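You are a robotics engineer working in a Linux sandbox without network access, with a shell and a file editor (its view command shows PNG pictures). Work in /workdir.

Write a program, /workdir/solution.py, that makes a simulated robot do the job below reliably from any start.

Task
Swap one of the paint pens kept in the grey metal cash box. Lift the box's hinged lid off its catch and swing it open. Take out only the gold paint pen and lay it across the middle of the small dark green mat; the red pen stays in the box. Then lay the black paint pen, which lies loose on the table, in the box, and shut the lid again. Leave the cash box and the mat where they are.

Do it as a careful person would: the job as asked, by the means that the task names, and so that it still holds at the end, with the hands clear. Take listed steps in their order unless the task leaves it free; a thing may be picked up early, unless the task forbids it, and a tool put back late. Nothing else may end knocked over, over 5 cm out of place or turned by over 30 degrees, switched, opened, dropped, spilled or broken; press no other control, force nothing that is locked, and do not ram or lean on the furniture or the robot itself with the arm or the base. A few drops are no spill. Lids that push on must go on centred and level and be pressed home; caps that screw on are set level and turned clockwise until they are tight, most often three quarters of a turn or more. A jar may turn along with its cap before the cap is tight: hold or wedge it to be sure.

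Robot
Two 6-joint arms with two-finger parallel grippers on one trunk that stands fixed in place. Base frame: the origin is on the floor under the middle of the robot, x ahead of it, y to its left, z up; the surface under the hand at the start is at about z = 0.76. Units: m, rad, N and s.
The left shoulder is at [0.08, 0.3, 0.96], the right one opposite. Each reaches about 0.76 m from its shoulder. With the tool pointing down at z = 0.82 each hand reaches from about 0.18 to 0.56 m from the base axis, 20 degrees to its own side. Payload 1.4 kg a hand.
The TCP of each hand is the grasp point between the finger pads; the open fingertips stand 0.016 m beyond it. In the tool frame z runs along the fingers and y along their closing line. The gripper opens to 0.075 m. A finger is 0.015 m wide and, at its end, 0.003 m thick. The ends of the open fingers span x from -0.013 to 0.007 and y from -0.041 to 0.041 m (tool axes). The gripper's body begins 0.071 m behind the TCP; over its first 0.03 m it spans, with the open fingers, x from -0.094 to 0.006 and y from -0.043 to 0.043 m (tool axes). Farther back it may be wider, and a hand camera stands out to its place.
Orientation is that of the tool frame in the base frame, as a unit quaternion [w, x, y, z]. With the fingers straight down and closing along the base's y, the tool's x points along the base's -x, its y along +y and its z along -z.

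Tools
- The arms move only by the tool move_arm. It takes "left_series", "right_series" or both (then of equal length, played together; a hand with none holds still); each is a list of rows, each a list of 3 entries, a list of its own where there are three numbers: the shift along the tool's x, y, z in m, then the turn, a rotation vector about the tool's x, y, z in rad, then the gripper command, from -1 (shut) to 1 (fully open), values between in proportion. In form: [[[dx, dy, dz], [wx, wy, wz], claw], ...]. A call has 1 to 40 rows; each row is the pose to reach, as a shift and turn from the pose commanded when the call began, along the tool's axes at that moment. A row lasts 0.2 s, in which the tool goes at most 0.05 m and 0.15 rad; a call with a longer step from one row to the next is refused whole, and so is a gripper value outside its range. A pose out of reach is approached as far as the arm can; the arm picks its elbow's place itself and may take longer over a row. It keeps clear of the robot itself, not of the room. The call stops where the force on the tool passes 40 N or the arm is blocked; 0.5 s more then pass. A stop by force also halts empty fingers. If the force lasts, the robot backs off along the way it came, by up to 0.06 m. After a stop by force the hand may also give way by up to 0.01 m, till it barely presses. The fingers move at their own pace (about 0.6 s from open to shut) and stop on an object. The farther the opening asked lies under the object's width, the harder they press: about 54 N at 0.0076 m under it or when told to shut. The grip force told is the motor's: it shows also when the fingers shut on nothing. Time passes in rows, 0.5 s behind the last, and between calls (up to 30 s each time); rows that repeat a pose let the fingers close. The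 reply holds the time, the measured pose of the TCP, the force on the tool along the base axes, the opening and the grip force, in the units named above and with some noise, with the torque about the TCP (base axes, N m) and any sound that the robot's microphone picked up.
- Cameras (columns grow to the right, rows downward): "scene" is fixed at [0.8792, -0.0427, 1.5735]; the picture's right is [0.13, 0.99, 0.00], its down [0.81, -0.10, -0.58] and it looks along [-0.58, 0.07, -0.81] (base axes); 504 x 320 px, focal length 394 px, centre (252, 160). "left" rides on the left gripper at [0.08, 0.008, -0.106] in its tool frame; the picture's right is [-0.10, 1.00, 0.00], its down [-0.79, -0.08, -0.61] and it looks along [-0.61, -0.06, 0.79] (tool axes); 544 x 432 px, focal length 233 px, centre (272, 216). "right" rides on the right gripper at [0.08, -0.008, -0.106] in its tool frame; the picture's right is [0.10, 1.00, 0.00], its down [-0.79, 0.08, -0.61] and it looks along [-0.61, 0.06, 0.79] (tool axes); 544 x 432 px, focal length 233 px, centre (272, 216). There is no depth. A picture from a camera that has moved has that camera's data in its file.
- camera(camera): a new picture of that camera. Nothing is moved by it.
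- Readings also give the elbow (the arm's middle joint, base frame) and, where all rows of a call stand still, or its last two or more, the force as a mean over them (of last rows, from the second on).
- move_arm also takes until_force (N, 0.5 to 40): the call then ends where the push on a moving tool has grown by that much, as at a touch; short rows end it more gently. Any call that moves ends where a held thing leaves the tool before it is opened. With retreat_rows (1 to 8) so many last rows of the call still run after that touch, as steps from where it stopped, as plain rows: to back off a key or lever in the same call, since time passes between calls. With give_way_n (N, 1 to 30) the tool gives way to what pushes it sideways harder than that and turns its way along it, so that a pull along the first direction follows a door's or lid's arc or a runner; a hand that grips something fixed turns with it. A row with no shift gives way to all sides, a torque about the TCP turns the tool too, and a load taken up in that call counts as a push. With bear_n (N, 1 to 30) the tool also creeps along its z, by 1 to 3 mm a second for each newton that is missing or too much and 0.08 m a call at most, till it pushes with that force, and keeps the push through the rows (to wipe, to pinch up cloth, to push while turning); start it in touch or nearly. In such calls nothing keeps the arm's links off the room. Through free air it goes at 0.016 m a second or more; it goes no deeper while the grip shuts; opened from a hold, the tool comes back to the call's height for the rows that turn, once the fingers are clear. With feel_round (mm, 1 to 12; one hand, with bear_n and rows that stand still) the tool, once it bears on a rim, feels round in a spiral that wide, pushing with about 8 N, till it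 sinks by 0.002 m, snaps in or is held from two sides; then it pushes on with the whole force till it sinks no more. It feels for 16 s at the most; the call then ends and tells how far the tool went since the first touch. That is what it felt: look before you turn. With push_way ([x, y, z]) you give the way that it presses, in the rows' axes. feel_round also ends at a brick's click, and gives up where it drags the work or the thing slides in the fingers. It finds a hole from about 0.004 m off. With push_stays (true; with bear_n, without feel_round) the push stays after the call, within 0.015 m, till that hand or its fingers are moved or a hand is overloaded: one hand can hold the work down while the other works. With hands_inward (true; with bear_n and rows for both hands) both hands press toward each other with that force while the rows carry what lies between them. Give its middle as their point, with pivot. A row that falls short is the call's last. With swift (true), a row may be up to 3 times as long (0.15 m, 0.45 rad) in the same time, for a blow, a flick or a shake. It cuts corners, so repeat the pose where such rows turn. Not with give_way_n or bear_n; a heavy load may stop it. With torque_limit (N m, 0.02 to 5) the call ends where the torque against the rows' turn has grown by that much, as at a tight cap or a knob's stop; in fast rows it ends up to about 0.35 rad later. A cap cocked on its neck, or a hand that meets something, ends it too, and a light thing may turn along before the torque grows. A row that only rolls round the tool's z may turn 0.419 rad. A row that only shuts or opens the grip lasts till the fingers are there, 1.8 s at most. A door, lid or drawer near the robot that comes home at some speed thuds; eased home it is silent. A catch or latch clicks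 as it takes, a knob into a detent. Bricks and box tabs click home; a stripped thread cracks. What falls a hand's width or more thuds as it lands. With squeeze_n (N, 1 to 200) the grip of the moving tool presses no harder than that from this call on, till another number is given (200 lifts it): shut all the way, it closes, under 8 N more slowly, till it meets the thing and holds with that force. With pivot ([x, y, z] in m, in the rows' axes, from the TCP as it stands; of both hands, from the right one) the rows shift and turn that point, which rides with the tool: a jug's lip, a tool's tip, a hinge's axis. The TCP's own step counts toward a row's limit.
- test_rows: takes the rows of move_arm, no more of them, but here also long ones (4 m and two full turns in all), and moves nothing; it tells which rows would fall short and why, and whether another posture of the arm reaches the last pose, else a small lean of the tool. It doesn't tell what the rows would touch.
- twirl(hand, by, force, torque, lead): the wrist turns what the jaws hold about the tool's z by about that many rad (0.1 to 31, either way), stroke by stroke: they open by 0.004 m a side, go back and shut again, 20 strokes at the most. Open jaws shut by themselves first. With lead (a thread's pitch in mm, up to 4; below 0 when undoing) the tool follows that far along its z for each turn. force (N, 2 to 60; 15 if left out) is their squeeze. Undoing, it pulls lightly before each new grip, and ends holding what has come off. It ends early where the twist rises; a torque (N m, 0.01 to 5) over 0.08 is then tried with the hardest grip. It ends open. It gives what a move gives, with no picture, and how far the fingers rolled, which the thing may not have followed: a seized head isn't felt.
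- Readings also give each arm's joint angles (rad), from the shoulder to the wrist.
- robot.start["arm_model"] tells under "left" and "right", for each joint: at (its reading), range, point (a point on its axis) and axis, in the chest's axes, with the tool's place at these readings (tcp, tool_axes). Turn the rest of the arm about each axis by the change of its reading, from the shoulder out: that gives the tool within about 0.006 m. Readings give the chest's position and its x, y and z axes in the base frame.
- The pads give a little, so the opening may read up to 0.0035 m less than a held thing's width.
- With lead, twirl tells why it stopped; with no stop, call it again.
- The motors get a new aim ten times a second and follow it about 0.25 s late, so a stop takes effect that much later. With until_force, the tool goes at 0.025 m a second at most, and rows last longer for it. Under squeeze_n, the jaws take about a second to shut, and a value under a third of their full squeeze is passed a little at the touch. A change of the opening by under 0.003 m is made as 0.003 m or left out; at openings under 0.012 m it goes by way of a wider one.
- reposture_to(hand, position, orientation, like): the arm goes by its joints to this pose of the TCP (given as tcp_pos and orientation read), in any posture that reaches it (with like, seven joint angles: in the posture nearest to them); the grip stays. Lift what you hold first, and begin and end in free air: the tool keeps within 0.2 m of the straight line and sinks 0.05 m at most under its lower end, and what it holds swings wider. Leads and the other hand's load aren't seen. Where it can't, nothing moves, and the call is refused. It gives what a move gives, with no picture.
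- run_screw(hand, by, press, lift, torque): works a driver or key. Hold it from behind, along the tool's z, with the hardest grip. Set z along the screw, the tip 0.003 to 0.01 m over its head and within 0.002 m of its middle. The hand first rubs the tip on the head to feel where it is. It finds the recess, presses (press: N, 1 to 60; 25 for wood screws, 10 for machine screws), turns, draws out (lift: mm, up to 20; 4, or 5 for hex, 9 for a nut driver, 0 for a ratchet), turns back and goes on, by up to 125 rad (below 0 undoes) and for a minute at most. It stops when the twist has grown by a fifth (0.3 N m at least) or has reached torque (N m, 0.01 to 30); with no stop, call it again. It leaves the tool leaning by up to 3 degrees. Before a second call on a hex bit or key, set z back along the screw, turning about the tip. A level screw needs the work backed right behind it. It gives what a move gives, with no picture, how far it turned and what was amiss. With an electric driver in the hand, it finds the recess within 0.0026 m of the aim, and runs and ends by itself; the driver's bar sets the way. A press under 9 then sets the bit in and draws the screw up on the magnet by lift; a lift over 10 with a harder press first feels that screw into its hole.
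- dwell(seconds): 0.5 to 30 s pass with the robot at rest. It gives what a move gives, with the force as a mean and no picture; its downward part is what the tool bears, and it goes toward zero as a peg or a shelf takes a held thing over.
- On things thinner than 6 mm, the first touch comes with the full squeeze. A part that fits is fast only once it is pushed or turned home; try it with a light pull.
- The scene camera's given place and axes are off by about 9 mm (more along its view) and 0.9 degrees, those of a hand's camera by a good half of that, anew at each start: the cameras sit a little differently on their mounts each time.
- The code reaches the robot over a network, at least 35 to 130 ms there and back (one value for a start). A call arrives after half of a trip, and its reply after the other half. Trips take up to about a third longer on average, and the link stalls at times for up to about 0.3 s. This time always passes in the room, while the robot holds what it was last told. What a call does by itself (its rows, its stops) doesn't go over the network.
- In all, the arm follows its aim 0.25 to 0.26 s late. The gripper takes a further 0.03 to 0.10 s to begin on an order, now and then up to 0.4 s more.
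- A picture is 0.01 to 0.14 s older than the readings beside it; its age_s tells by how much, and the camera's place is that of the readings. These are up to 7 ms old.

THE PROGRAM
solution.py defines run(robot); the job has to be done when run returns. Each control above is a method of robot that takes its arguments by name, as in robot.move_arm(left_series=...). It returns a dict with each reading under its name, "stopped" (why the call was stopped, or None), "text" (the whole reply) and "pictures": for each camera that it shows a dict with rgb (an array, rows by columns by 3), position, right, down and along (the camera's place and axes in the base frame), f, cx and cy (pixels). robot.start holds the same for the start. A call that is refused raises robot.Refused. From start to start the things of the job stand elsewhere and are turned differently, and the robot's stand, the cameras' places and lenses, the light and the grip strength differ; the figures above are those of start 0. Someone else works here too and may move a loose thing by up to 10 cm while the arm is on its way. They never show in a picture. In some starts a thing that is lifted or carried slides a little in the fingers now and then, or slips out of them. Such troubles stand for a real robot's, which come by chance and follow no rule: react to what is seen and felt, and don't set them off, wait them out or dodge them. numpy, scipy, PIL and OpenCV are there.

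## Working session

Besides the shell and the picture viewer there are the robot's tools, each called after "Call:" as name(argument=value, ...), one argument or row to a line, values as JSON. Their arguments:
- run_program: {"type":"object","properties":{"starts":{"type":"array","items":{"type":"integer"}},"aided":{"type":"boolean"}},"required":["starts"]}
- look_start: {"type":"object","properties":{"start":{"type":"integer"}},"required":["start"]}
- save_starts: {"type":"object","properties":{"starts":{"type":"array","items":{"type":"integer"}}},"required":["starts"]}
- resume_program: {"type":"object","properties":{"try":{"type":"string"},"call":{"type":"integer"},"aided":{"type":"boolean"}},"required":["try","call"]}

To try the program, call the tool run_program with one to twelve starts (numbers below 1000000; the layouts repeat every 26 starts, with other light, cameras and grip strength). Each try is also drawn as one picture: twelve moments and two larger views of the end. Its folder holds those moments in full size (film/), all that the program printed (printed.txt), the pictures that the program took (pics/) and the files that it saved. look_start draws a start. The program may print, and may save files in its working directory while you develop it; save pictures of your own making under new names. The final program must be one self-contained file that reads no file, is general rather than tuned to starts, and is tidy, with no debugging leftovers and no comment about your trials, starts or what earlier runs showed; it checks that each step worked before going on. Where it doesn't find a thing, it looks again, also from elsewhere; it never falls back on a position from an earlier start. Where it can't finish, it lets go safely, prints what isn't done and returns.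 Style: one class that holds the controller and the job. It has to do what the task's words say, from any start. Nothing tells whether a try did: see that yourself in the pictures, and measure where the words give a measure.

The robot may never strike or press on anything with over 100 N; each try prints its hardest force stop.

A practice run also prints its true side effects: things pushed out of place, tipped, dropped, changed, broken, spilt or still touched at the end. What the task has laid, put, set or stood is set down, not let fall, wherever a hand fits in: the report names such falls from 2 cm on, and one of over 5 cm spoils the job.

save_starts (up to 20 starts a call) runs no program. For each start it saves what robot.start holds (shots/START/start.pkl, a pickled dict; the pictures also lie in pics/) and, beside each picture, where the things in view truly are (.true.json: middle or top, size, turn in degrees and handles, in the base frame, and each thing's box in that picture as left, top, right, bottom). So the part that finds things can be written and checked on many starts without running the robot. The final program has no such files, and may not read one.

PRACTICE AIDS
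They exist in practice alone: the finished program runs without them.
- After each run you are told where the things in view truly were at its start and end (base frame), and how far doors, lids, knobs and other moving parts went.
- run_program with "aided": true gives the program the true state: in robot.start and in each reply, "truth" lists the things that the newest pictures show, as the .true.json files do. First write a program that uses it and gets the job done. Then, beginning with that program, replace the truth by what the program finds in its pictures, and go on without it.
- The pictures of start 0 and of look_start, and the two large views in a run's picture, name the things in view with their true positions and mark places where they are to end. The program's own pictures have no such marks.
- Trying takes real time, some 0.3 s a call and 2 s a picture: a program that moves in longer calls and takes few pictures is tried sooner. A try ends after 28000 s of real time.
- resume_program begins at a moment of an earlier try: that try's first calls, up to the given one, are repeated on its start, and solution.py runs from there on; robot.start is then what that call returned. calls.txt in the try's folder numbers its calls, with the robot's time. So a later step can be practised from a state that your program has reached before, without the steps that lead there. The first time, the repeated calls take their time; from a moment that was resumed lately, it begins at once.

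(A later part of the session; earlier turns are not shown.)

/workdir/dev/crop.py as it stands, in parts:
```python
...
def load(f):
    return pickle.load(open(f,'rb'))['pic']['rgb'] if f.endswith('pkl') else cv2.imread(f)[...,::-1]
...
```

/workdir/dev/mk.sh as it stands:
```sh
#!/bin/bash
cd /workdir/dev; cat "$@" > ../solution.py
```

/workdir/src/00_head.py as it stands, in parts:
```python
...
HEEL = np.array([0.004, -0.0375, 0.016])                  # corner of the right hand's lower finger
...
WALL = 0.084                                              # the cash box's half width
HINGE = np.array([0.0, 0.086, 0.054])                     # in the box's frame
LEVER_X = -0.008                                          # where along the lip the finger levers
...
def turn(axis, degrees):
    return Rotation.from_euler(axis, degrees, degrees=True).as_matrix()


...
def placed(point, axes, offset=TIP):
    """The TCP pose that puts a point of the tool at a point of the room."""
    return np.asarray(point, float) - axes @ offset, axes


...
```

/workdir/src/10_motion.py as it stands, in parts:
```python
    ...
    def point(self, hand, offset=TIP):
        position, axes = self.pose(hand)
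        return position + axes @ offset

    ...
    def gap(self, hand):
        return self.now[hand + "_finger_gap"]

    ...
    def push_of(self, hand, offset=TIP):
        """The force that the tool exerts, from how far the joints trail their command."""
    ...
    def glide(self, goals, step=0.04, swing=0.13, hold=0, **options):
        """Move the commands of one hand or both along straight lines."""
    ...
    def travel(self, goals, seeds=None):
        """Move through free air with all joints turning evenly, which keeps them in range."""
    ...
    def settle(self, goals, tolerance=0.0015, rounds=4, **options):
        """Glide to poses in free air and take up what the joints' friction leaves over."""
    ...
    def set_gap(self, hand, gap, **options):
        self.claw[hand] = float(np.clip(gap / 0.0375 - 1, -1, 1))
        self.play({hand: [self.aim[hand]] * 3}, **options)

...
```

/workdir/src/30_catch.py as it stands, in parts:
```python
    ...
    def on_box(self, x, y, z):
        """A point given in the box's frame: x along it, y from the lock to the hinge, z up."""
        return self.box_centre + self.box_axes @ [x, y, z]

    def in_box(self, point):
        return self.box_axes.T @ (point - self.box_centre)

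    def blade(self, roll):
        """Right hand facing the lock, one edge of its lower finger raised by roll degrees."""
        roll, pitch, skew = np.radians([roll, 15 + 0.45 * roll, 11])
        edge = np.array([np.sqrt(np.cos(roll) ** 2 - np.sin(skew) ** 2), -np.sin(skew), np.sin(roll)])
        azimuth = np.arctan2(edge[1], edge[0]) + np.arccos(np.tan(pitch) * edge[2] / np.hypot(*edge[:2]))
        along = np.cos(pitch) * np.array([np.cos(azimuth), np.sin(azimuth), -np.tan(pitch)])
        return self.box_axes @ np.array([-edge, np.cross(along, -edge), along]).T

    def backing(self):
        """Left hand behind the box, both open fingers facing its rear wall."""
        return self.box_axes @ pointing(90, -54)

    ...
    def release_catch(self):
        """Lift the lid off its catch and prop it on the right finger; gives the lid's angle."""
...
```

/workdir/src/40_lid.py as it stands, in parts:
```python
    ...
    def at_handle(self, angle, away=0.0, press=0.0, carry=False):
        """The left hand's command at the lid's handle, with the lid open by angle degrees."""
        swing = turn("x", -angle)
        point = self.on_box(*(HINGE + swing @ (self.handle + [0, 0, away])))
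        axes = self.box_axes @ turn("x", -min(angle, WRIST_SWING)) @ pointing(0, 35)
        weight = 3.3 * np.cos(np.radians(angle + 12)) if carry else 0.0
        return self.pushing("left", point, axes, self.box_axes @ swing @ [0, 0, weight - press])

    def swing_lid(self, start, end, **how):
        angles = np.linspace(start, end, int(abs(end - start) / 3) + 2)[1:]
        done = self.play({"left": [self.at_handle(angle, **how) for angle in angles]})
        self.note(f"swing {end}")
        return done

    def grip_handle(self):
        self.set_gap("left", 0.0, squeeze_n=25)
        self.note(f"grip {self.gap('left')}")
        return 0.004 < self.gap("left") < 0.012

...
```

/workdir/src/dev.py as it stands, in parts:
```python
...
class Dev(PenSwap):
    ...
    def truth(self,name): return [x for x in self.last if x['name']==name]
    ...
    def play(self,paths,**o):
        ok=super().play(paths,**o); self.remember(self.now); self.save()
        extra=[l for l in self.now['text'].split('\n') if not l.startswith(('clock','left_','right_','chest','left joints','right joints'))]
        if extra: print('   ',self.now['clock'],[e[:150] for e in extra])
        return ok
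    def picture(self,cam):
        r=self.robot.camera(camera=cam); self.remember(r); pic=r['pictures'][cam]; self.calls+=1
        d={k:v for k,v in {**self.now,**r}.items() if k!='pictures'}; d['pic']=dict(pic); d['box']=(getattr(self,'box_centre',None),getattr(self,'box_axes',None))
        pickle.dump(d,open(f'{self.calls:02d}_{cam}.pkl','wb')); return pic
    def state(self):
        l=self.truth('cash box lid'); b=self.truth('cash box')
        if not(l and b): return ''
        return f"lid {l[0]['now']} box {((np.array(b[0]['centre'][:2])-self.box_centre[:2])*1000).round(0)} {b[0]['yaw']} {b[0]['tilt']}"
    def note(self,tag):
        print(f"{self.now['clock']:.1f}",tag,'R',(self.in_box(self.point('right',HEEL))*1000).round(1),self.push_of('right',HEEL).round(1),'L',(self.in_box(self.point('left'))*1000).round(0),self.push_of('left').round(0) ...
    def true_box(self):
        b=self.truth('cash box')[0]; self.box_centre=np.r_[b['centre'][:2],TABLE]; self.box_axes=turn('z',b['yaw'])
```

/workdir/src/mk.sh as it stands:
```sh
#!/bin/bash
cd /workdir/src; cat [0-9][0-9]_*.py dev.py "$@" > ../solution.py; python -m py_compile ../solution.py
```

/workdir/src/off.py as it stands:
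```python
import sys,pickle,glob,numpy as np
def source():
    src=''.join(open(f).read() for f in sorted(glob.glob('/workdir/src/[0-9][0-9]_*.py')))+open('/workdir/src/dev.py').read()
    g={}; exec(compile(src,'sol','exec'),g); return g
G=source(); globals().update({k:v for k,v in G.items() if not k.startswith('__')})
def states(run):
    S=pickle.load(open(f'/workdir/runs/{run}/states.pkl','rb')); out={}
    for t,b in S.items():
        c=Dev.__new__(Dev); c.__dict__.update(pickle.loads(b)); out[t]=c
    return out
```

View /workdir/runs/035_start10/film.png

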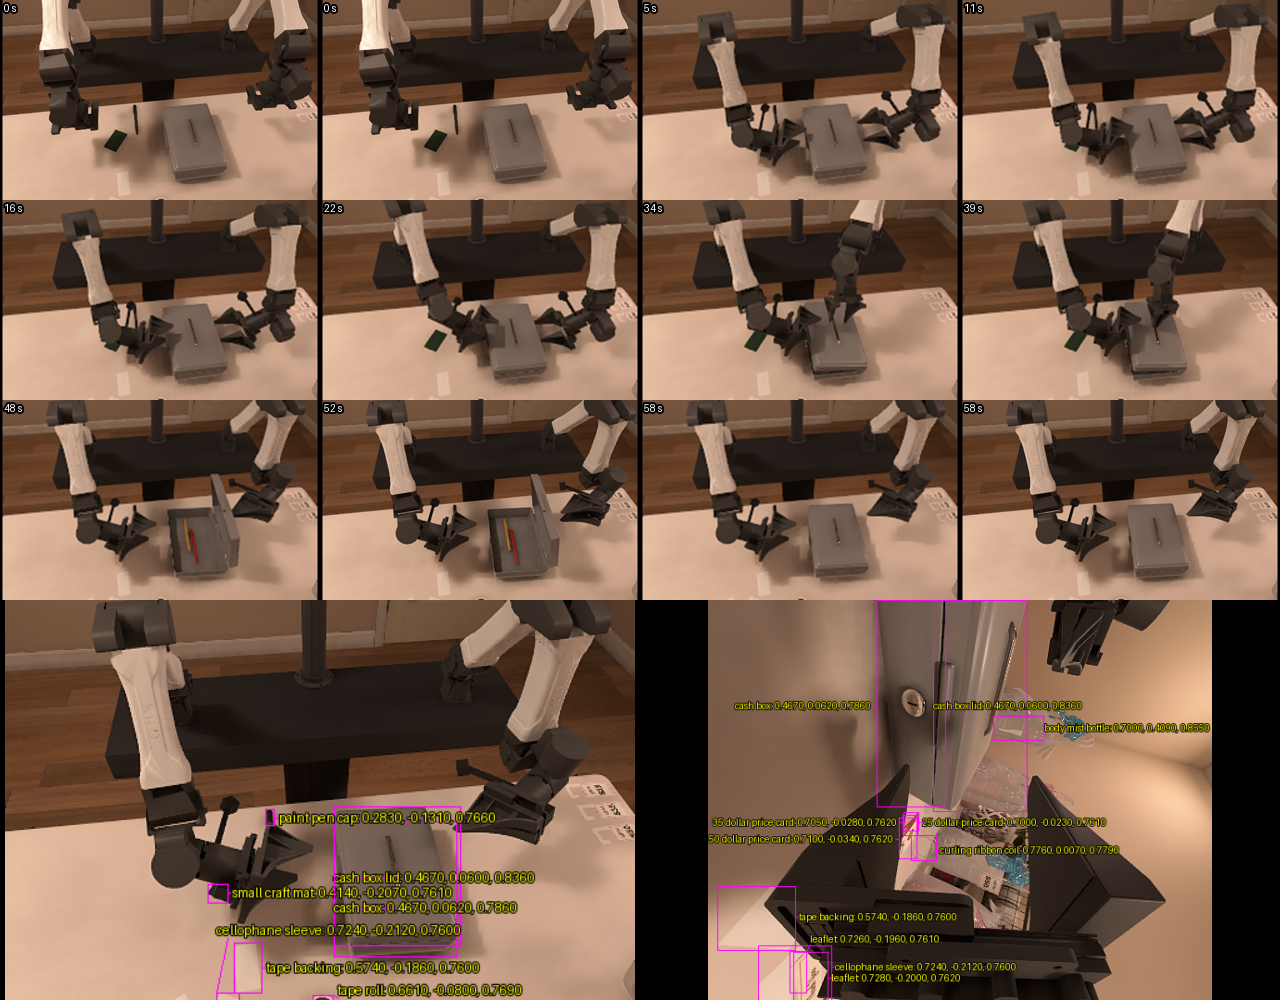

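```bash
cd /workdir; cat dev/crop.py; ls runs/035_start10/pics; python -c "
from PIL import Image
for f in ['film/07_39s.png','film/08_48s.png']:
    print(Image.open('runs/035_start10/'+f).size)
"
```

```text
import sys,pickle,numpy as np,cv2
def load(f):
    return pickle.load(open(f,'rb'))['pic']['rgb'] if f.endswith('pkl') else cv2.imread(f)[...,::-1]
def crop(f,x0,y0,x1,y1,S,g=0.6):
    im=cv2.resize(load(f)[y0:y1,x0:x1],None,fx=S,fy=S,interpolation=cv2.INTER_CUBIC)
    return np.clip(255*(im/255.)**g,0,255).astype(np.uint8)
def save(ims,cols,out='/workdir/pics/v.png'):
    h=max(i.shape[0] for i in ims); w=max(i.shape[1] for i in ims)
    W=np.zeros((h*((len(ims)+cols-1)//cols),w*cols,3),np.uint8)
    for k,i in enumerate(ims): W[(k//cols)*h:(k//cols)*h+i.shape[0],(k%cols)*w:(k%cols)*w+i.shape[1]]=i
    cv2.imwrite(out,W[...,::-1])
000_left.json
000_left.png
000_right.json
000_right.png
000_scene.json
000_scene.png
001_scene.json
001_scene.png
049_scene.json
049_scene.png
050_right.json
050_right.png
051_left.json
051_left.png
(640, 400)
(640, 400)
```

```bash
cd /workdir/src; cat > t5.py <<'E'
def run(robot):
    c=Dev(robot); c.true_box(); c.picture('scene')
    nt=c.note; c.note=lambda t:None
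    angle=c.release_catch(); print('angle',angle)
    self=c
    def note(tag):
        l=self.truth('cash box lid')[0]; b=self.truth('cash box')[0]
        d=(np.array(b['centre'][:2])-self.box_centre[:2]); h=HINGE+turn('x',-l['now'])@self.handle+np.r_[d,0]
        t=self.in_box(self.point('left'))
        print(tag,'lid',l['now'],'box',(d*1000).round(0),b['yaw'],'tip',(t*1000).round(0),'tip-bar',((t-h)*1000).round(0),'F',self.push_of('left').round(0),self.gap('left'))
    self.handle = np.array([0.0, -HINGE[1], 0.031])
    self.claw["left"] = 0.2
    self.glide({"left": placed(self.on_box(0, WALL + 0.03, 0.15), self.backing())})
    self.travel({"left": self.at_handle(angle, 0.06)})
    self.settle({"left": self.at_handle(angle, 0.025)}, 0.002)
    self.glide({"left": self.at_handle(angle, -0.002, 2.0)}, step=0.01, hold=1)
    self.grip_handle(); note('grip')
    self.swing_lid(angle, angle + 8, carry=True); note('lift')
    out = self.on_box(LEVER_X, -WALL - 0.06, self.front[2] - 0.004)
    self.glide({"right": placed(out, self.blade(5), HEEL)}, step=0.02)
    a=angle+8
    for b in (30,45,60,75,90,100,110,90,60,30,10,0):
        self.swing_lid(a,b,carry=True); a=b; note(b)
E
./mk.sh t5.py
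```

```text
(no output)
```

Call:
run_program(
  starts=[10,3],
  aided=true,
)

```text
start 10: the program crashed; ended at 4 s after 2 calls; force stops 0; side effects: none; picture: runs/036_start10/film.png
truly, at the start (base frame, m): cash box lid middle [0.47, 0.048, 0.836], turned to -0.0 degrees (shut 0.0, open 105.0); small craft mat middle [0.414, -0.207, 0.761], turned -32.0 degrees; paint pen middle [0.336, -0.13, 0.766], turned -90.0 degrees; paint pen cap middle [0.283, -0.131, 0.766], turned -90.0 degrees; tape backing middle [0.574, -0.186, 0.76], its own corners [[0.61, -0.166, 0.76], [0.536, -0.17, 0.76], [0.538, -0.206, 0.76], [0.613, -0.202, 0.76]], 100% lying open; tape backing middle [0.627, -0.293, 0.76], its own corners [[0.63, -0.266, 0.76], [0.603, -0.28, 0.76], [0.624, -0.319, 0.76], [0.651, -0.305, 0.76]], 100% lying open; 50 dollar hang tag middle [0.402, 0.537, 0.76], turned -177.0 degrees; 35 dollar hang tag middle [0.345, 0.537, 0.76], turned 180.0 degrees; cash box middle [0.47, 0.05, 0.786], turned 0.0 degrees; packed bath pouf middle [0.646, 0.467, 0.815], turned -86.0 degrees; fern gift bow middle [0.653, 0.441, 0.986], turned -88.0 degrees; fern gift bag middle [0.686, 0.451, 0.861]; bottle cap middle [0.694, 0.484, 0.914], turned -83.0 degrees; shower gel bottle middle [0.694, 0.484, 0.837], turned -83.0 degrees; cellophane sleeve middle [0.724, -0.212, 0.76], its own corners [[0.84, -0.197, 0.76], [0.672, -0.108, 0.76], [0.608, -0.227, 0.76], [0.776, -0.316, 0.76]], 100% lying open; tape roll middle [0.661, -0.08, 0.769], turned -90.0 degrees
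truly, at the end (base frame, m): cash box lid middle [0.47, 0.048, 0.836], turned to -0.0 degrees (shut 0.0, open 105.0); paint pen middle [0.436, 0.033, 0.77], turned -90.0 degrees; small craft mat middle [0.414, -0.207, 0.761], turned -32.0 degrees; cash box middle [0.47, 0.05, 0.786], turned 0.0 degrees; tape backing middle [0.574, -0.186, 0.76], its own corners [[0.61, -0.166, 0.76], [0.536, -0.17, 0.76], [0.538, -0.206, 0.76], [0.613, -0.202, 0.76]], 100% lying open; paint pen cap middle [0.283, -0.131, 0.766], turned -90.0 degrees; tape roll middle [0.661, -0.08, 0.769], turned -90.0 degrees; leaflet middle [0.726, -0.196, 0.761], its own corners [[0.816, -0.177, 0.76], [0.678, -0.118, 0.76], [0.637, -0.215, 0.76], [0.774, -0.274, 0.76]], 100% lying open; leaflet middle [0.728, -0.2, 0.762], its own corners [[0.819, -0.189, 0.761], [0.687, -0.118, 0.761], [0.637, -0.211, 0.761], [0.769, -0.282, 0.761]], 100% lying open; cellophane sleeve middle [0.724, -0.212, 0.76], its own corners [[0.84, -0.197, 0.76], [0.672, -0.108, 0.76], [0.608, -0.227, 0.76], [0.776, -0.316, 0.76]], 100% lying open; body mist bottle middle [0.7, 0.409, 0.855], turned -85.0 degrees; packed bath pouf middle [0.646, 0.467, 0.815], turned -86.0 degrees; fern gift bow middle [0.653, 0.441, 0.986], turned -88.0 degrees; fern gift bag middle [0.686, 0.451, 0.861]; curling ribbon coil middle [0.776, 0.007, 0.779]; fern gift bag front handle middle [0.671, 0.445, 1.003], turned -88.0 degrees
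truly, parts that move: cash box lid turns from 0 (shut) to 105 (open) degrees: -0 at the start, -0 to -0 on the way, -0 at the end
Traceback (most recent call last):
  File "solution.py", line 391, in run
    angle=c.release_catch(); print('angle',angle)
  File "solution.py", line 283, in release_catch
    self.close_in()
    ~~~~~~~~~~~~~^^
  File "solution.py", line 227, in close_in
    self.travel(both(0.06, 0.10), {"right": [0.2, 0.8, 0, 1.9, -0.5, 0.5, 0.8],
    ~~~~~~~~~~~^^^^^^^^^^^^^^^^^^^^^^^^^^^^^^^^^^^^^^^^^^^^^^^^^^^^^^^^^^^^^^^^
  File "solution.py", line 165, in travel
    return self.play({hand: path[1:] for hand, path in paths.items()})
           ~~~~~~~~~^^^^^^^^^^^^^^^^^^^^^^^^^^^^^^^^^^^^^^^^^^^^^^^^^^
  File "solution.py", line 372, in play
    ok=super().play(paths,**o); self.remember(self.now); self.save()
                                                         ~~~~~~~~~^^
  File "solution.py", line 370, in save
    self.states[self.now['clock']]=pickle.dumps(d); pickle.dump(self.states,open('states.pkl','wb'))
                                   ~~~~~~~~~~~~^^^
AttributeError: Can't get local object 'run.<locals>.<lambda>'

start 3: the program crashed; ended at 4 s after 2 calls; force stops 0; side effects: none; picture: runs/036_start3/film.png
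truly, at the start (base frame, m): cash box lid middle [0.47, 0.098, 0.836], turned to -0.0 degrees (shut 0.0, open 105.0); small craft mat middle [0.392, -0.227, 0.761], turned 138.0 degrees; paint pen middle [0.336, -0.08, 0.766], turned -90.0 degrees; cash box middle [0.47, 0.1, 0.786], turned 0.0 degrees; tape backing middle [0.627, -0.243, 0.76], its own corners [[0.63, -0.216, 0.76], [0.603, -0.23, 0.76], [0.624, -0.269, 0.76], [0.651, -0.255, 0.76]], 100% lying open; tape backing middle [0.574, -0.136, 0.76], its own corners [[0.61, -0.116, 0.76], [0.536, -0.12, 0.76], [0.538, -0.156, 0.76], [0.613, -0.152, 0.76]], 100% lying open; paint pen cap middle [0.283, -0.081, 0.766], turned -90.0 degrees; ribbon offcut middle [0.64, -0.367, 0.762]; 50 dollar hang tag middle [0.402, 0.587, 0.76], turned -177.0 degrees; 35 dollar hang tag middle [0.345, 0.587, 0.76], turned 180.0 degrees; 25 dollar hang tag middle [0.288, 0.587, 0.76], turned 177.0 degrees; paper scrap middle [0.633, -0.502, 0.761], its own corners [[0.679, -0.466, 0.76], [0.574, -0.5, 0.76], [0.586, -0.538, 0.76], [0.691, -0.504, 0.76]], 100% lying open; packed bath pouf middle [0.646, 0.517, 0.815], turned -86.0 degrees; fern gift bow middle [0.653, 0.491, 0.986], turned -88.0 degrees; body mist bottle middle [0.7, 0.459, 0.855], turned -85.0 degrees; water glass middle [0.3, -0.633, 0.813], turned -90.0 degrees
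truly, at the end (base frame, m): cash box lid middle [0.47, 0.098, 0.836], turned to -0.0 degrees (shut 0.0, open 105.0); paint pen middle [0.436, 0.083, 0.77], turned -90.0 degrees; paint pen middle [0.336, -0.08, 0.766], turned -90.0 degrees; cash box middle [0.47, 0.1, 0.786], turned 0.0 degrees; tape backing middle [0.574, -0.136, 0.76], its own corners [[0.61, -0.116, 0.76], [0.536, -0.12, 0.76], [0.538, -0.156, 0.76], [0.613, -0.152, 0.76]], 100% lying open; paint pen cap middle [0.283, -0.081, 0.766], turned -90.0 degrees; tape roll middle [0.661, -0.03, 0.769], turned -90.0 degrees; 25 dollar price card middle [0.7, 0.027, 0.761], its own corners [[0.693, 0.077, 0.76], [0.66, -0.005, 0.76], [0.707, -0.024, 0.76], [0.741, 0.058, 0.76]], 100% lying open; 35 dollar price card middle [0.705, 0.022, 0.762], its own corners [[0.693, 0.071, 0.761], [0.669, -0.014, 0.761], [0.718, -0.028, 0.76], [0.742, 0.057, 0.761]], 100% lying open; tape backing middle [0.627, -0.243, 0.76], its own corners [[0.63, -0.216, 0.76], [0.603, -0.23, 0.76], [0.624, -0.269, 0.76], [0.651, -0.255, 0.76]], 100% lying open; 50 dollar price card middle [0.71, 0.016, 0.762], its own corners [[0.694, 0.065, 0.762], [0.676, -0.022, 0.761], [0.726, -0.032, 0.76], [0.744, 0.055, 0.761]], 100% lying open; leaflet middle [0.726, -0.146, 0.761], its own corners [[0.816, -0.127, 0.76], [0.678, -0.068, 0.76], [0.637, -0.165, 0.76], [0.774, -0.224, 0.76]], 100% lying open; leaflet middle [0.728, -0.15, 0.762], its own corners [[0.819, -0.139, 0.761], [0.687, -0.068, 0.761], [0.637, -0.161, 0.761], [0.769, -0.232, 0.761]], 100% lying open; cellophane sleeve middle [0.724, -0.162, 0.76], its own corners [[0.84, -0.147, 0.76], [0.672, -0.058, 0.76], [0.608, -0.177, 0.76], [0.776, -0.266, 0.76]], 100% lying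 open; body mist bottle middle [0.7, 0.459, 0.855], turned -85.0 degrees; packed bath pouf middle [0.646, 0.517, 0.815], turned -86.0 degrees
truly, parts that move: cash box lid turns from 0 (shut) to 105 (open) degrees: -0 at the start, -0 to -0 on the way, -0 at the end
Traceback (most recent call last):
  File "solution.py", line 391, in run
    angle=c.release_catch(); print('angle',angle)
  File "solution.py", line 283, in release_catch
    self.close_in()
    ~~~~~~~~~~~~~^^
  File "solution.py", line 227, in close_in
    self.travel(both(0.06, 0.10), {"right": [0.2, 0.8, 0, 1.9, -0.5, 0.5, 0.8],
    ~~~~~~~~~~~^^^^^^^^^^^^^^^^^^^^^^^^^^^^^^^^^^^^^^^^^^^^^^^^^^^^^^^^^^^^^^^^
  File "solution.py", line 165, in travel
    return self.play({hand: path[1:] for hand, path in paths.items()})
           ~~~~~~~~~^^^^^^^^^^^^^^^^^^^^^^^^^^^^^^^^^^^^^^^^^^^^^^^^^^
  File "solution.py", line 372, in play
    ok=super().play(paths,**o); self.remember(self.now); self.save()
                                                         ~~~~~~~~~^^
  File "solution.py", line 370, in save
    self.states[self.now['clock']]=pickle.dumps(d); pickle.dump(self.states,open('states.pkl','wb'))
                                   ~~~~~~~~~~~~^^^
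AttributeError: Can't get local object 'run.<locals>.<lambda>'
```

```bash
cd /workdir/src; cat > emb.py <<'E'
import sys,pickle,base64,re
run,call=sys.argv[1],int(sys.argv[2])
S=pickle.load(open(f'/workdir/runs/{run}/states.pkl','rb'))
calls={int(l.split()[0]):float(l.split()[1]) for l in open(f'/workdir/runs/{run}/calls.txt') if l[0].isdigit()}
t=min(S,key=lambda k:abs(k-calls[call])); print('call',call,'clock',calls[call],'state',t,file=sys.stderr)
d=pickle.loads(S[t]); d['now']={k:v for k,v in d['now'].items() if k!='truth'}
open('/workdir/src/state.txt','w').write('\nSTATE="'+base64.b64encode(pickle.dumps(d)).decode()+'"\n')
E
python - <<'E'
s=open('dev.py').read()
s=s.replace("    def note(self,tag):\n","    quiet=False\n    def note(self,tag):\n        if self.quiet: return\n")
open('dev.py','w').write(s)
s=open('t5.py').read()
s=s.replace("nt=c.note; c.note=lambda t:None","c.quiet=True")
open('t5.py','w').write(s)
E
./mk.sh t5.py
```

```text
(no output)
```

Call:
run_program(
  starts=[10],
  aided=true,
)

```text
start 10: the program ran to its end; ended at 88 s after 71 calls; force stops 0; side effects: cash box lid is still touched; picture: runs/037_start10/film.png
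truly, at the start (base frame, m): cash box lid middle [0.47, 0.048, 0.836], turned to -0.0 degrees (shut 0.0, open 105.0); small craft mat middle [0.414, -0.207, 0.761], turned -32.0 degrees; paint pen middle [0.336, -0.13, 0.766], turned -90.0 degrees; paint pen cap middle [0.283, -0.131, 0.766], turned -90.0 degrees; tape backing middle [0.574, -0.186, 0.76], its own corners [[0.61, -0.166, 0.76], [0.536, -0.17, 0.76], [0.538, -0.206, 0.76], [0.613, -0.202, 0.76]], 100% lying open; tape backing middle [0.627, -0.293, 0.76], its own corners [[0.63, -0.266, 0.76], [0.603, -0.28, 0.76], [0.624, -0.319, 0.76], [0.651, -0.305, 0.76]], 100% lying open; 50 dollar hang tag middle [0.402, 0.537, 0.76], turned -177.0 degrees; 35 dollar hang tag middle [0.345, 0.537, 0.76], turned 180.0 degrees; cash box middle [0.47, 0.05, 0.786], turned 0.0 degrees; packed bath pouf middle [0.646, 0.467, 0.815], turned -86.0 degrees; fern gift bow middle [0.653, 0.441, 0.986], turned -88.0 degrees; fern gift bag middle [0.686, 0.451, 0.861]; bottle cap middle [0.694, 0.484, 0.914], turned -83.0 degrees; shower gel bottle middle [0.694, 0.484, 0.837], turned -83.0 degrees; cellophane sleeve middle [0.724, -0.212, 0.76], its own corners [[0.84, -0.197, 0.76], [0.672, -0.108, 0.76], [0.608, -0.227, 0.76], [0.776, -0.316, 0.76]], 100% lying open; tape roll middle [0.661, -0.08, 0.769], turned -90.0 degrees
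truly, at the end (base frame, m): cash box lid middle [0.465, 0.047, 0.836], turned to -0.0 degrees (shut 0.0, open 105.0); small craft mat middle [0.414, -0.207, 0.761], turned -32.0 degrees; cash box middle [0.465, 0.049, 0.786], turned -6.0 degrees; paint pen cap middle [0.428, 0.051, 0.77], turned -96.0 degrees; tape backing middle [0.574, -0.186, 0.76], its own corners [[0.61, -0.166, 0.76], [0.536, -0.17, 0.76], [0.538, -0.206, 0.76], [0.613, -0.202, 0.76]], 100% lying open; paint pen cap middle [0.283, -0.131, 0.766], turned -90.0 degrees; tape roll middle [0.661, -0.08, 0.769], turned -90.0 degrees; 25 dollar price card middle [0.7, -0.023, 0.761], its own corners [[0.693, 0.027, 0.76], [0.66, -0.055, 0.76], [0.707, -0.074, 0.76], [0.741, 0.008, 0.76]], 100% lying open; 35 dollar price card middle [0.705, -0.028, 0.762], its own corners [[0.693, 0.021, 0.761], [0.669, -0.064, 0.761], [0.718, -0.078, 0.76], [0.742, 0.007, 0.761]], 100% lying open; 50 dollar price card middle [0.71, -0.034, 0.762], its own corners [[0.694, 0.015, 0.762], [0.676, -0.072, 0.761], [0.726, -0.082, 0.76], [0.744, 0.005, 0.761]], 100% lying open; leaflet middle [0.726, -0.196, 0.761], its own corners [[0.816, -0.177, 0.76], [0.678, -0.118, 0.76], [0.637, -0.215, 0.76], [0.774, -0.274, 0.76]], 100% lying open; leaflet middle [0.728, -0.2, 0.762], its own corners [[0.819, -0.189, 0.761], [0.687, -0.118, 0.761], [0.637, -0.211, 0.761], [0.769, -0.282, 0.761]], 100% lying open; cellophane sleeve middle [0.724, -0.212, 0.76], its own corners [[0.84, -0.197, 0.76], [0.672, -0.108, 0.76], [0.608, -0.227, 0.76], [0.776, -0.316, 0.76]], 100% lying open; curling ribbon coil middle [0.776, 0.007, 0.779]; packed bath pouf middle [0.869, -0.064, 0.814], turned -93.0 degrees; rose gift bow middle [0.867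, -0.087, 0.971], turned -89.0 degrees
truly, parts that move: cash box lid turns from 0 (shut) to 105 (open) degrees: -0 at the start, -0 to 95.2 on the way, -0 at the end
angle 10.223660773629346
grip lid 10.2 box [-1. -1.] -2.0 tip [ -3.   7. 100.] tip-bar [-2.  1.  0.] F [ 1. -1. -3.] 0.0077
lift lid 12.8 box [0. 2.] -4.0 tip [  0.  14. 105.] tip-bar [0. 3. 2.] F [-2.  2.  6.] 0.0077
30 lid 23.4 box [-2.  5.] -4.0 tip [ -0.  28. 118.] tip-bar [2. 3. 2.] F [-2.  3.  5.] 0.0077
45 lid 36.4 box [-3.  8.] -5.0 tip [  0.  47. 131.] tip-bar [3. 4. 1.] F [-2.  3.  5.] 0.0077
60 lid 51.2 box [-5. 12.] -4.0 tip [  0.  73. 141.] tip-bar [5. 5. 1.] F [-0.  1.  3.] 0.0077
75 lid 65.2 box [-5. 12.] -4.0 tip [  3.  95. 145.] tip-bar [8. 5. 0.] F [-1.  0.  1.] 0.0077
90 lid 76.5 box [-6. 13.] -4.0 tip [  4. 116. 144.] tip-bar [10.  7. -1.] F [-3.  2.  1.] 0.0077
100 lid 85.1 box [-6. 13.] -4.0 tip [  3. 130. 141.] tip-bar [ 9.  7. -1.] F [-2.  1. -1.] 0.0079
110 lid 95.2 box [-6. 13.] -4.0 tip [  4. 145. 136.] tip-bar [10.  7. -1.] F [-1. -1. -2.] 0.0079
90 lid 92.0 box [-10.  -4.] -6.0 tip [  4. 122. 138.] tip-bar [14.  6. -1.] F [ 0. -3. -1.] 0.0079
60 lid 60.7 box [-11.  -7.] -7.0 tip [ -2.  69. 146.] tip-bar [9. 5. 1.] F [ 0.  0. -1.] 0.0077
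30 lid 26.5 box [-9. -1.] -7.0 tip [ -6.  27. 123.] tip-bar [3. 5. 3.] F [2. 1. 0.] 0.0077
10 lid 5.9 box [-8.  0.] -6.0 tip [-8.  7. 97.] tip-bar [-0.  3.  3.] F [1. 1. 2.] 0.0077
    88.2 ['heard: click']
0 lid -0.0 box [-5. -1.] -6.0 tip [-6.  0. 88.] tip-bar [-1.  1.  3.] F [1. 0. 2.] 0.0077
```

```bash
cd /workdir/src; sed -n 30,42p ../runs/037_start10/calls.txt; python - <<'E'
from off import *
S=states('037_start10')
for t,c in list(S.items())[-22:-10]: print(t,c.gap('left'),c.in_box(c.point('left')).round(3))
E
```

```text
30 28.3 s move_arm
31 29.1 s move_arm
32 30.6 s move_arm
33 33.4 s move_arm
34 34.1 s move_arm
35 34.9 s move_arm
36 35.7 s move_arm
37 36.6 s move_arm
38 37.6 s move_arm
39 38.4 s move_arm
40 39.1 s move_arm
41 39.9 s move_arm
42 40.7 s move_arm
50.1 0.075 [-0.01   0.09   0.046]
51.8 0.075 [-0.009  0.09   0.046]
53.0 0.0451 [-0.003  0.113  0.143]
57.0 0.0451 [-0.002  0.017  0.155]
57.7 0.0451 [0.001 0.01  0.131]
58.5 0.0451 [-0.001  0.011  0.124]
60.1 0.0451 [-0.005  0.009  0.1  ]
63.2 0.0077 [-0.003  0.007  0.1  ]
64.5 0.0077 [0.    0.014 0.105]
66.0 0.0077 [0.    0.014 0.105]
67.4 0.0077 [-0.     0.028  0.118]
69.2 0.0077 [0.    0.047 0.131]
```

```bash
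cd /workdir/src; grep -E " (60.1|51.8) s" ../runs/037_start10/calls.txt; cat > t6.py <<'E'
def run(robot):
    self=c=Dev(robot,STATE); c.picture('scene'); angle=10.2
    def note(tag):
        l=self.truth('cash box lid')[0]; b=self.truth('cash box')[0]
        d=(np.array(b['centre'][:2])-self.box_centre[:2]); h=HINGE+turn('x',-l['now'])@self.handle+np.r_[d,0]
        t=self.in_box(self.point('left'))
        print(tag,'lid',l['now'],'box',(d*1000).round(0),b['yaw'],'tip',(t*1000).round(0),'tip-bar',((t-h)*1000).round(0),'F',self.push_of('left').round(0),self.gap('left'))
    self.set_gap("left", 0.0, squeeze_n=8); note('grip')
    self.swing_lid(angle, angle + 8, carry=True); note('lift')
    out = self.on_box(LEVER_X, -WALL - 0.06, self.front[2] - 0.004)
    self.glide({"right": placed(out, self.blade(5), HEEL)}, step=0.02)
    a=angle+8
    for b in (30,45,60,75,90,100,110,90,60,30,10,0):
        self.swing_lid(a,b,carry=True); a=b; note(b)
E
python emb.py 037_start10 $(grep -E " 60.1 s" ../runs/037_start10/calls.txt | cut -d' ' -f1); ./mk.sh state.txt t6.py
```

```text
51 51.8 s move_arm
56 60.1 s move_armcall 56 clock 60.1 state 60.1
```

Call:
resume_program(
  try="037_start10",
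  call=56,
  aided=true,
)

```text
start 10: the program ran to its end; ended at 89 s after 16 calls; force stops 0; side effects: cash box lid is still touched; picture: runs/038_start10/film.png
truly, at the start (base frame, m): cash box lid middle [0.47, 0.048, 0.836], turned to -0.0 degrees (shut 0.0, open 105.0); small craft mat middle [0.414, -0.207, 0.761], turned -32.0 degrees; paint pen middle [0.336, -0.13, 0.766], turned -90.0 degrees; paint pen cap middle [0.283, -0.131, 0.766], turned -90.0 degrees; tape backing middle [0.574, -0.186, 0.76], its own corners [[0.61, -0.166, 0.76], [0.536, -0.17, 0.76], [0.538, -0.206, 0.76], [0.613, -0.202, 0.76]], 100% lying open; tape backing middle [0.627, -0.293, 0.76], its own corners [[0.63, -0.266, 0.76], [0.603, -0.28, 0.76], [0.624, -0.319, 0.76], [0.651, -0.305, 0.76]], 100% lying open; 50 dollar hang tag middle [0.402, 0.537, 0.76], turned -177.0 degrees; 35 dollar hang tag middle [0.345, 0.537, 0.76], turned 180.0 degrees; cash box middle [0.47, 0.05, 0.786], turned 0.0 degrees; packed bath pouf middle [0.646, 0.467, 0.815], turned -86.0 degrees; fern gift bow middle [0.653, 0.441, 0.986], turned -88.0 degrees; fern gift bag middle [0.686, 0.451, 0.861]; bottle cap middle [0.694, 0.484, 0.914], turned -83.0 degrees; shower gel bottle middle [0.694, 0.484, 0.837], turned -83.0 degrees; cellophane sleeve middle [0.724, -0.212, 0.76], its own corners [[0.84, -0.197, 0.76], [0.672, -0.108, 0.76], [0.608, -0.227, 0.76], [0.776, -0.316, 0.76]], 100% lying open; tape roll middle [0.661, -0.08, 0.769], turned -90.0 degrees
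truly, at the end (base frame, m): cash box lid middle [0.466, 0.045, 0.836], turned to -0.0 degrees (shut 0.0, open 105.0); small craft mat middle [0.414, -0.207, 0.761], turned -32.0 degrees; cash box middle [0.467, 0.047, 0.786], turned -5.0 degrees; paint pen cap middle [0.429, 0.049, 0.77], turned -95.0 degrees; paint pen middle [0.482, 0.044, 0.77], turned -95.0 degrees; tape backing middle [0.574, -0.186, 0.76], its own corners [[0.61, -0.166, 0.76], [0.536, -0.17, 0.76], [0.538, -0.206, 0.76], [0.613, -0.202, 0.76]], 100% lying open; paint pen cap middle [0.283, -0.131, 0.766], turned -90.0 degrees; tape roll middle [0.661, -0.08, 0.769], turned -90.0 degrees; 25 dollar price card middle [0.7, -0.023, 0.761], its own corners [[0.693, 0.027, 0.76], [0.66, -0.055, 0.76], [0.707, -0.074, 0.76], [0.741, 0.008, 0.76]], 100% lying open; 35 dollar price card middle [0.705, -0.028, 0.762], its own corners [[0.693, 0.021, 0.761], [0.669, -0.064, 0.761], [0.718, -0.078, 0.76], [0.742, 0.007, 0.761]], 100% lying open; 50 dollar price card middle [0.71, -0.034, 0.762], its own corners [[0.694, 0.015, 0.762], [0.676, -0.072, 0.761], [0.726, -0.082, 0.76], [0.744, 0.005, 0.761]], 100% lying open; leaflet middle [0.726, -0.196, 0.761], its own corners [[0.816, -0.177, 0.76], [0.678, -0.118, 0.76], [0.637, -0.215, 0.76], [0.774, -0.274, 0.76]], 100% lying open; leaflet middle [0.728, -0.2, 0.762], its own corners [[0.819, -0.189, 0.761], [0.687, -0.118, 0.761], [0.637, -0.211, 0.761], [0.769, -0.282, 0.761]], 100% lying open; cellophane sleeve middle [0.724, -0.212, 0.76], its own corners [[0.84, -0.197, 0.76], [0.672, -0.108, 0.76], [0.608, -0.227, 0.76], [0.776, -0.316, 0.76]], 100% lying open; curling ribbon coil middle [0.776, 0.007, 0.779]; packed bath pouf middle [0.869, -0.064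, 0.814], turned -93.0 degrees
truly, parts that move: cash box lid turns from 0 (shut) to 105 (open) degrees: -0 at the start, -0 to 95 on the way, -0 at the end
grip lid 10.1 box [-1. -1.] -2.0 tip [ -3.   7. 100.] tip-bar [-2.  1.  0.] F [ 1. -1. -4.] 0.0077
lift lid 13.0 box [0. 2.] -4.0 tip [  0.  14. 105.] tip-bar [0. 3. 2.] F [-1.  1.  5.] 0.0077
30 lid 23.3 box [-1.  5.] -4.0 tip [ -0.  27. 118.] tip-bar [1. 3. 2.] F [-2.  3.  5.] 0.0077
45 lid 37.0 box [-2.  7.] -5.0 tip [  1.  47. 132.] tip-bar [3. 4. 2.] F [-1.  3.  4.] 0.0077
60 lid 51.1 box [-5. 12.] -4.0 tip [  0.  73. 141.] tip-bar [5. 5. 1.] F [-1.  1.  3.] 0.0077
75 lid 65.4 box [-5. 12.] -4.0 tip [  2.  95. 146.] tip-bar [7. 5. 1.] F [-1.  0.  1.] 0.0077
90 lid 76.7 box [-5. 12.] -4.0 tip [  4. 116. 144.] tip-bar [ 9.  7. -1.] F [-3.  2. -1.] 0.0077
100 lid 85.1 box [-6. 13.] -4.0 tip [  3. 130. 141.] tip-bar [ 9.  8. -1.] F [-2.  0. -2.] 0.0079
110 lid 95.0 box [-6. 13.] -4.0 tip [  4. 144. 136.] tip-bar [10.  6. -1.] F [-1. -0. -2.] 0.0079
90 lid 91.6 box [-10.  -2.] -6.0 tip [  4. 123. 138.] tip-bar [14.  5. -1.] F [ 1. -3. -1.] 0.0079
60 lid 59.4 box [-11.  -5.] -7.0 tip [ -2.  69. 145.] tip-bar [9. 5. 1.] F [ 1.  0. -1.] 0.0077
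30 lid 26.3 box [-10.  -2.] -7.0 tip [ -7.  25. 122.] tip-bar [3. 5. 3.] F [2. 1. 0.] 0.0077
10 lid 5.6 box [-10.  -2.] -7.0 tip [-10.   5.  96.] tip-bar [0. 4. 3.] F [2. 1. 2.] 0.0077
    89.0 ['heard: click']
0 lid -0.0 box [-3. -3.] -5.0 tip [-5. -1. 88.] tip-bar [-2.  2.  3.] F [1. 0. 2.] 0.0077
```

```bash
cd /workdir/src; cat > t6.py <<'E'
def run(robot):
    self=c=Dev(robot,STATE); c.picture('scene'); angle=10.2
    def note(tag):
        l=self.truth('cash box lid')[0]; b=self.truth('cash box')[0]
        d=(np.array(b['centre'][:2])-self.box_centre[:2]); h=HINGE+turn('x',-l['now'])@self.handle+np.r_[d,0]
        t=self.in_box(self.point('left'))
        print(tag,'lid',l['now'],'box',(d*1000).round(0),b['yaw'],'tip',(t*1000).round(0),'F',self.push_of('left').round(0),self.gap('left'),self.now['left_grasp_force'])
    def watch(n):
        out=[]
        for i in range(n):
            self.play({'right':[self.aim['right']]}); out.append((self.now['clock'],self.truth('cash box lid')[0]['now']))
        print(out)
    self.set_gap("left", 0.0, squeeze_n=8); note('grip')
    self.swing_lid(angle, angle + 8, carry=True)
    out = self.on_box(LEVER_X, -WALL - 0.06, self.front[2] - 0.004)
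    self.glide({"right": placed(out, self.blade(5), HEEL)}, step=0.02)
    def slow(a,b,**how):
        self.play({"left": [self.at_handle(x, **how) for x in np.linspace(a,b,int(abs(b-a)/0.7)+2)[1:]]}); note(b)
    a=angle+8
    for b in (45,75,105):
        slow(a,b,carry=True); a=b
    self.set_gap('left',0.03); note('free'); watch(2)
    self.glide({'left':self.at_handle(105,0.03)}); watch(4); note('away')
    self.glide({'left':self.at_handle(120,0.0)})
    for a,b in((120,105),(105,90),(90,80),(80,70)):
        slow(a,b); watch(2)
    watch(4)
E
./mk.sh state.txt t6.py
```

```text
(no output)
```

Call:
resume_program(
  try="037_start10",
  call=56,
  aided=true,
)

```text
start 10: the program ran to its end; ended at 128 s after 34 calls; force stops 0; side effects: none; picture: runs/039_start10/film.png
truly, at the start (base frame, m): cash box lid middle [0.47, 0.048, 0.836], turned to -0.0 degrees (shut 0.0, open 105.0); small craft mat middle [0.414, -0.207, 0.761], turned -32.0 degrees; paint pen middle [0.336, -0.13, 0.766], turned -90.0 degrees; paint pen cap middle [0.283, -0.131, 0.766], turned -90.0 degrees; tape backing middle [0.574, -0.186, 0.76], its own corners [[0.61, -0.166, 0.76], [0.536, -0.17, 0.76], [0.538, -0.206, 0.76], [0.613, -0.202, 0.76]], 100% lying open; tape backing middle [0.627, -0.293, 0.76], its own corners [[0.63, -0.266, 0.76], [0.603, -0.28, 0.76], [0.624, -0.319, 0.76], [0.651, -0.305, 0.76]], 100% lying open; 50 dollar hang tag middle [0.402, 0.537, 0.76], turned -177.0 degrees; 35 dollar hang tag middle [0.345, 0.537, 0.76], turned 180.0 degrees; cash box middle [0.47, 0.05, 0.786], turned 0.0 degrees; packed bath pouf middle [0.646, 0.467, 0.815], turned -86.0 degrees; fern gift bow middle [0.653, 0.441, 0.986], turned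 -88.0 degrees; fern gift bag middle [0.686, 0.451, 0.861]; bottle cap middle [0.694, 0.484, 0.914], turned -83.0 degrees; shower gel bottle middle [0.694, 0.484, 0.837], turned -83.0 degrees; cellophane sleeve middle [0.724, -0.212, 0.76], its own corners [[0.84, -0.197, 0.76], [0.672, -0.108, 0.76], [0.608, -0.227, 0.76], [0.776, -0.316, 0.76]], 100% lying open; tape roll middle [0.661, -0.08, 0.769], turned -90.0 degrees
truly, at the end (base frame, m): cash box lid middle [0.466, 0.055, 0.836], turned to -0.0 degrees (shut 0.0, open 105.0); small craft mat middle [0.414, -0.207, 0.761], turned -32.0 degrees; cash box middle [0.466, 0.057, 0.786], turned -4.0 degrees; paint pen cap middle [0.429, 0.058, 0.77], turned -95.0 degrees; tape backing middle [0.574, -0.186, 0.76], its own corners [[0.61, -0.166, 0.76], [0.536, -0.17, 0.76], [0.538, -0.206, 0.76], [0.613, -0.202, 0.76]], 100% lying open; paint pen cap middle [0.283, -0.131, 0.766], turned -90.0 degrees; tape roll middle [0.661, -0.08, 0.769], turned -90.0 degrees; 25 dollar price card middle [0.7, -0.023, 0.761], its own corners [[0.693, 0.027, 0.76], [0.66, -0.055, 0.76], [0.707, -0.074, 0.76], [0.741, 0.008, 0.76]], 100% lying open; 35 dollar price card middle [0.705, -0.028, 0.762], its own corners [[0.693, 0.021, 0.761], [0.669, -0.064, 0.761], [0.718, -0.078, 0.76], [0.742, 0.007, 0.761]], 100% lying open; 50 dollar price card middle [0.71, -0.034, 0.762], its own corners [[0.694, 0.015, 0.762], [0.676, -0.072, 0.761], [0.726, -0.082, 0.76], [0.744, 0.005, 0.761]], 100% lying open; leaflet middle [0.726, -0.196, 0.761], its own corners [[0.816, -0.177, 0.76], [0.678, -0.118, 0.76], [0.637, -0.215, 0.76], [0.774, -0.274, 0.76]], 100% lying open; leaflet middle [0.728, -0.2, 0.762], its own corners [[0.819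, -0.189, 0.761], [0.687, -0.118, 0.761], [0.637, -0.211, 0.761], [0.769, -0.282, 0.761]], 100% lying open; cellophane sleeve middle [0.724, -0.212, 0.76], its own corners [[0.84, -0.197, 0.76], [0.672, -0.108, 0.76], [0.608, -0.227, 0.76], [0.776, -0.316, 0.76]], 100% lying open; curling ribbon coil middle [0.776, 0.007, 0.779]; body mist bottle middle [0.7, 0.409, 0.855], turned -85.0 degrees; fern gift bow middle [0.653, 0.441, 0.986], turned -88.0 degrees
truly, parts that move: cash box lid turns from 0 (shut) to 105 (open) degrees: -0 at the start, -0 to 105 on the way, -0 at the end
grip lid 10.1 box [-1. -1.] -2.0 tip [ -3.   7. 100.] F [ 1. -1. -4.] 0.0077 39.7
45 lid 36.0 box [-3. 10.] -5.0 tip [  0.  48. 131.] F [-1.  2.  3.] 0.0077 38.6
75 lid 64.2 box [-4. 13.] -5.0 tip [  4.  95. 145.] F [-1.  1.  2.] 0.0077 39.5
105 lid 87.7 box [-6. 15.] -4.0 tip [  4. 137. 140.] F [-3.  1. -2.] 0.0079 41.2
free lid 87.6 box [-6. 15.] -4.0 tip [  2. 136. 133.] F [-2.  0. -1.] 0.0299 0.1
[(96.8, 87.7), (97.6, 87.7)]
[(99.1, 105.0), (99.8, 105.0), (100.6, 105.0), (101.3, 105.0)]
away lid 105.0 box [-6. 15.] -4.0 tip [ -0. 168. 122.] F [-1. -0. -1.] 0.0299 0.0
105 lid 97.8 box [-4.  7.] -4.0 tip [  2. 144. 125.] F [ 1. -3.  0.] 0.0299 0.0
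[(107.9, 97.7), (108.6, 97.7)]
90 lid 82.9 box [-4.  7.] -4.0 tip [  0. 119. 136.] F [ 1. -1.  0.] 0.0299 0.0
[(114.4, 82.9), (115.1, 82.9)]
80 lid 49.2 box [-4.  7.] -4.0 tip [ -1. 103. 140.] F [ 1. -1. -1.] 0.0299 0.2
    119.5 ['heard: click']
[(119.5, -0.0), (120.2, -0.0)]
70 lid -0.0 box [-4.  7.] -4.0 tip [ -3.  86. 140.] F [ 0. -0. -0.] 0.0299 0.1
[(124.6, -0.0), (125.3, -0.0)]
[(126.1, -0.0), (126.9, -0.0), (127.6, -0.0), (128.4, -0.0)]
```

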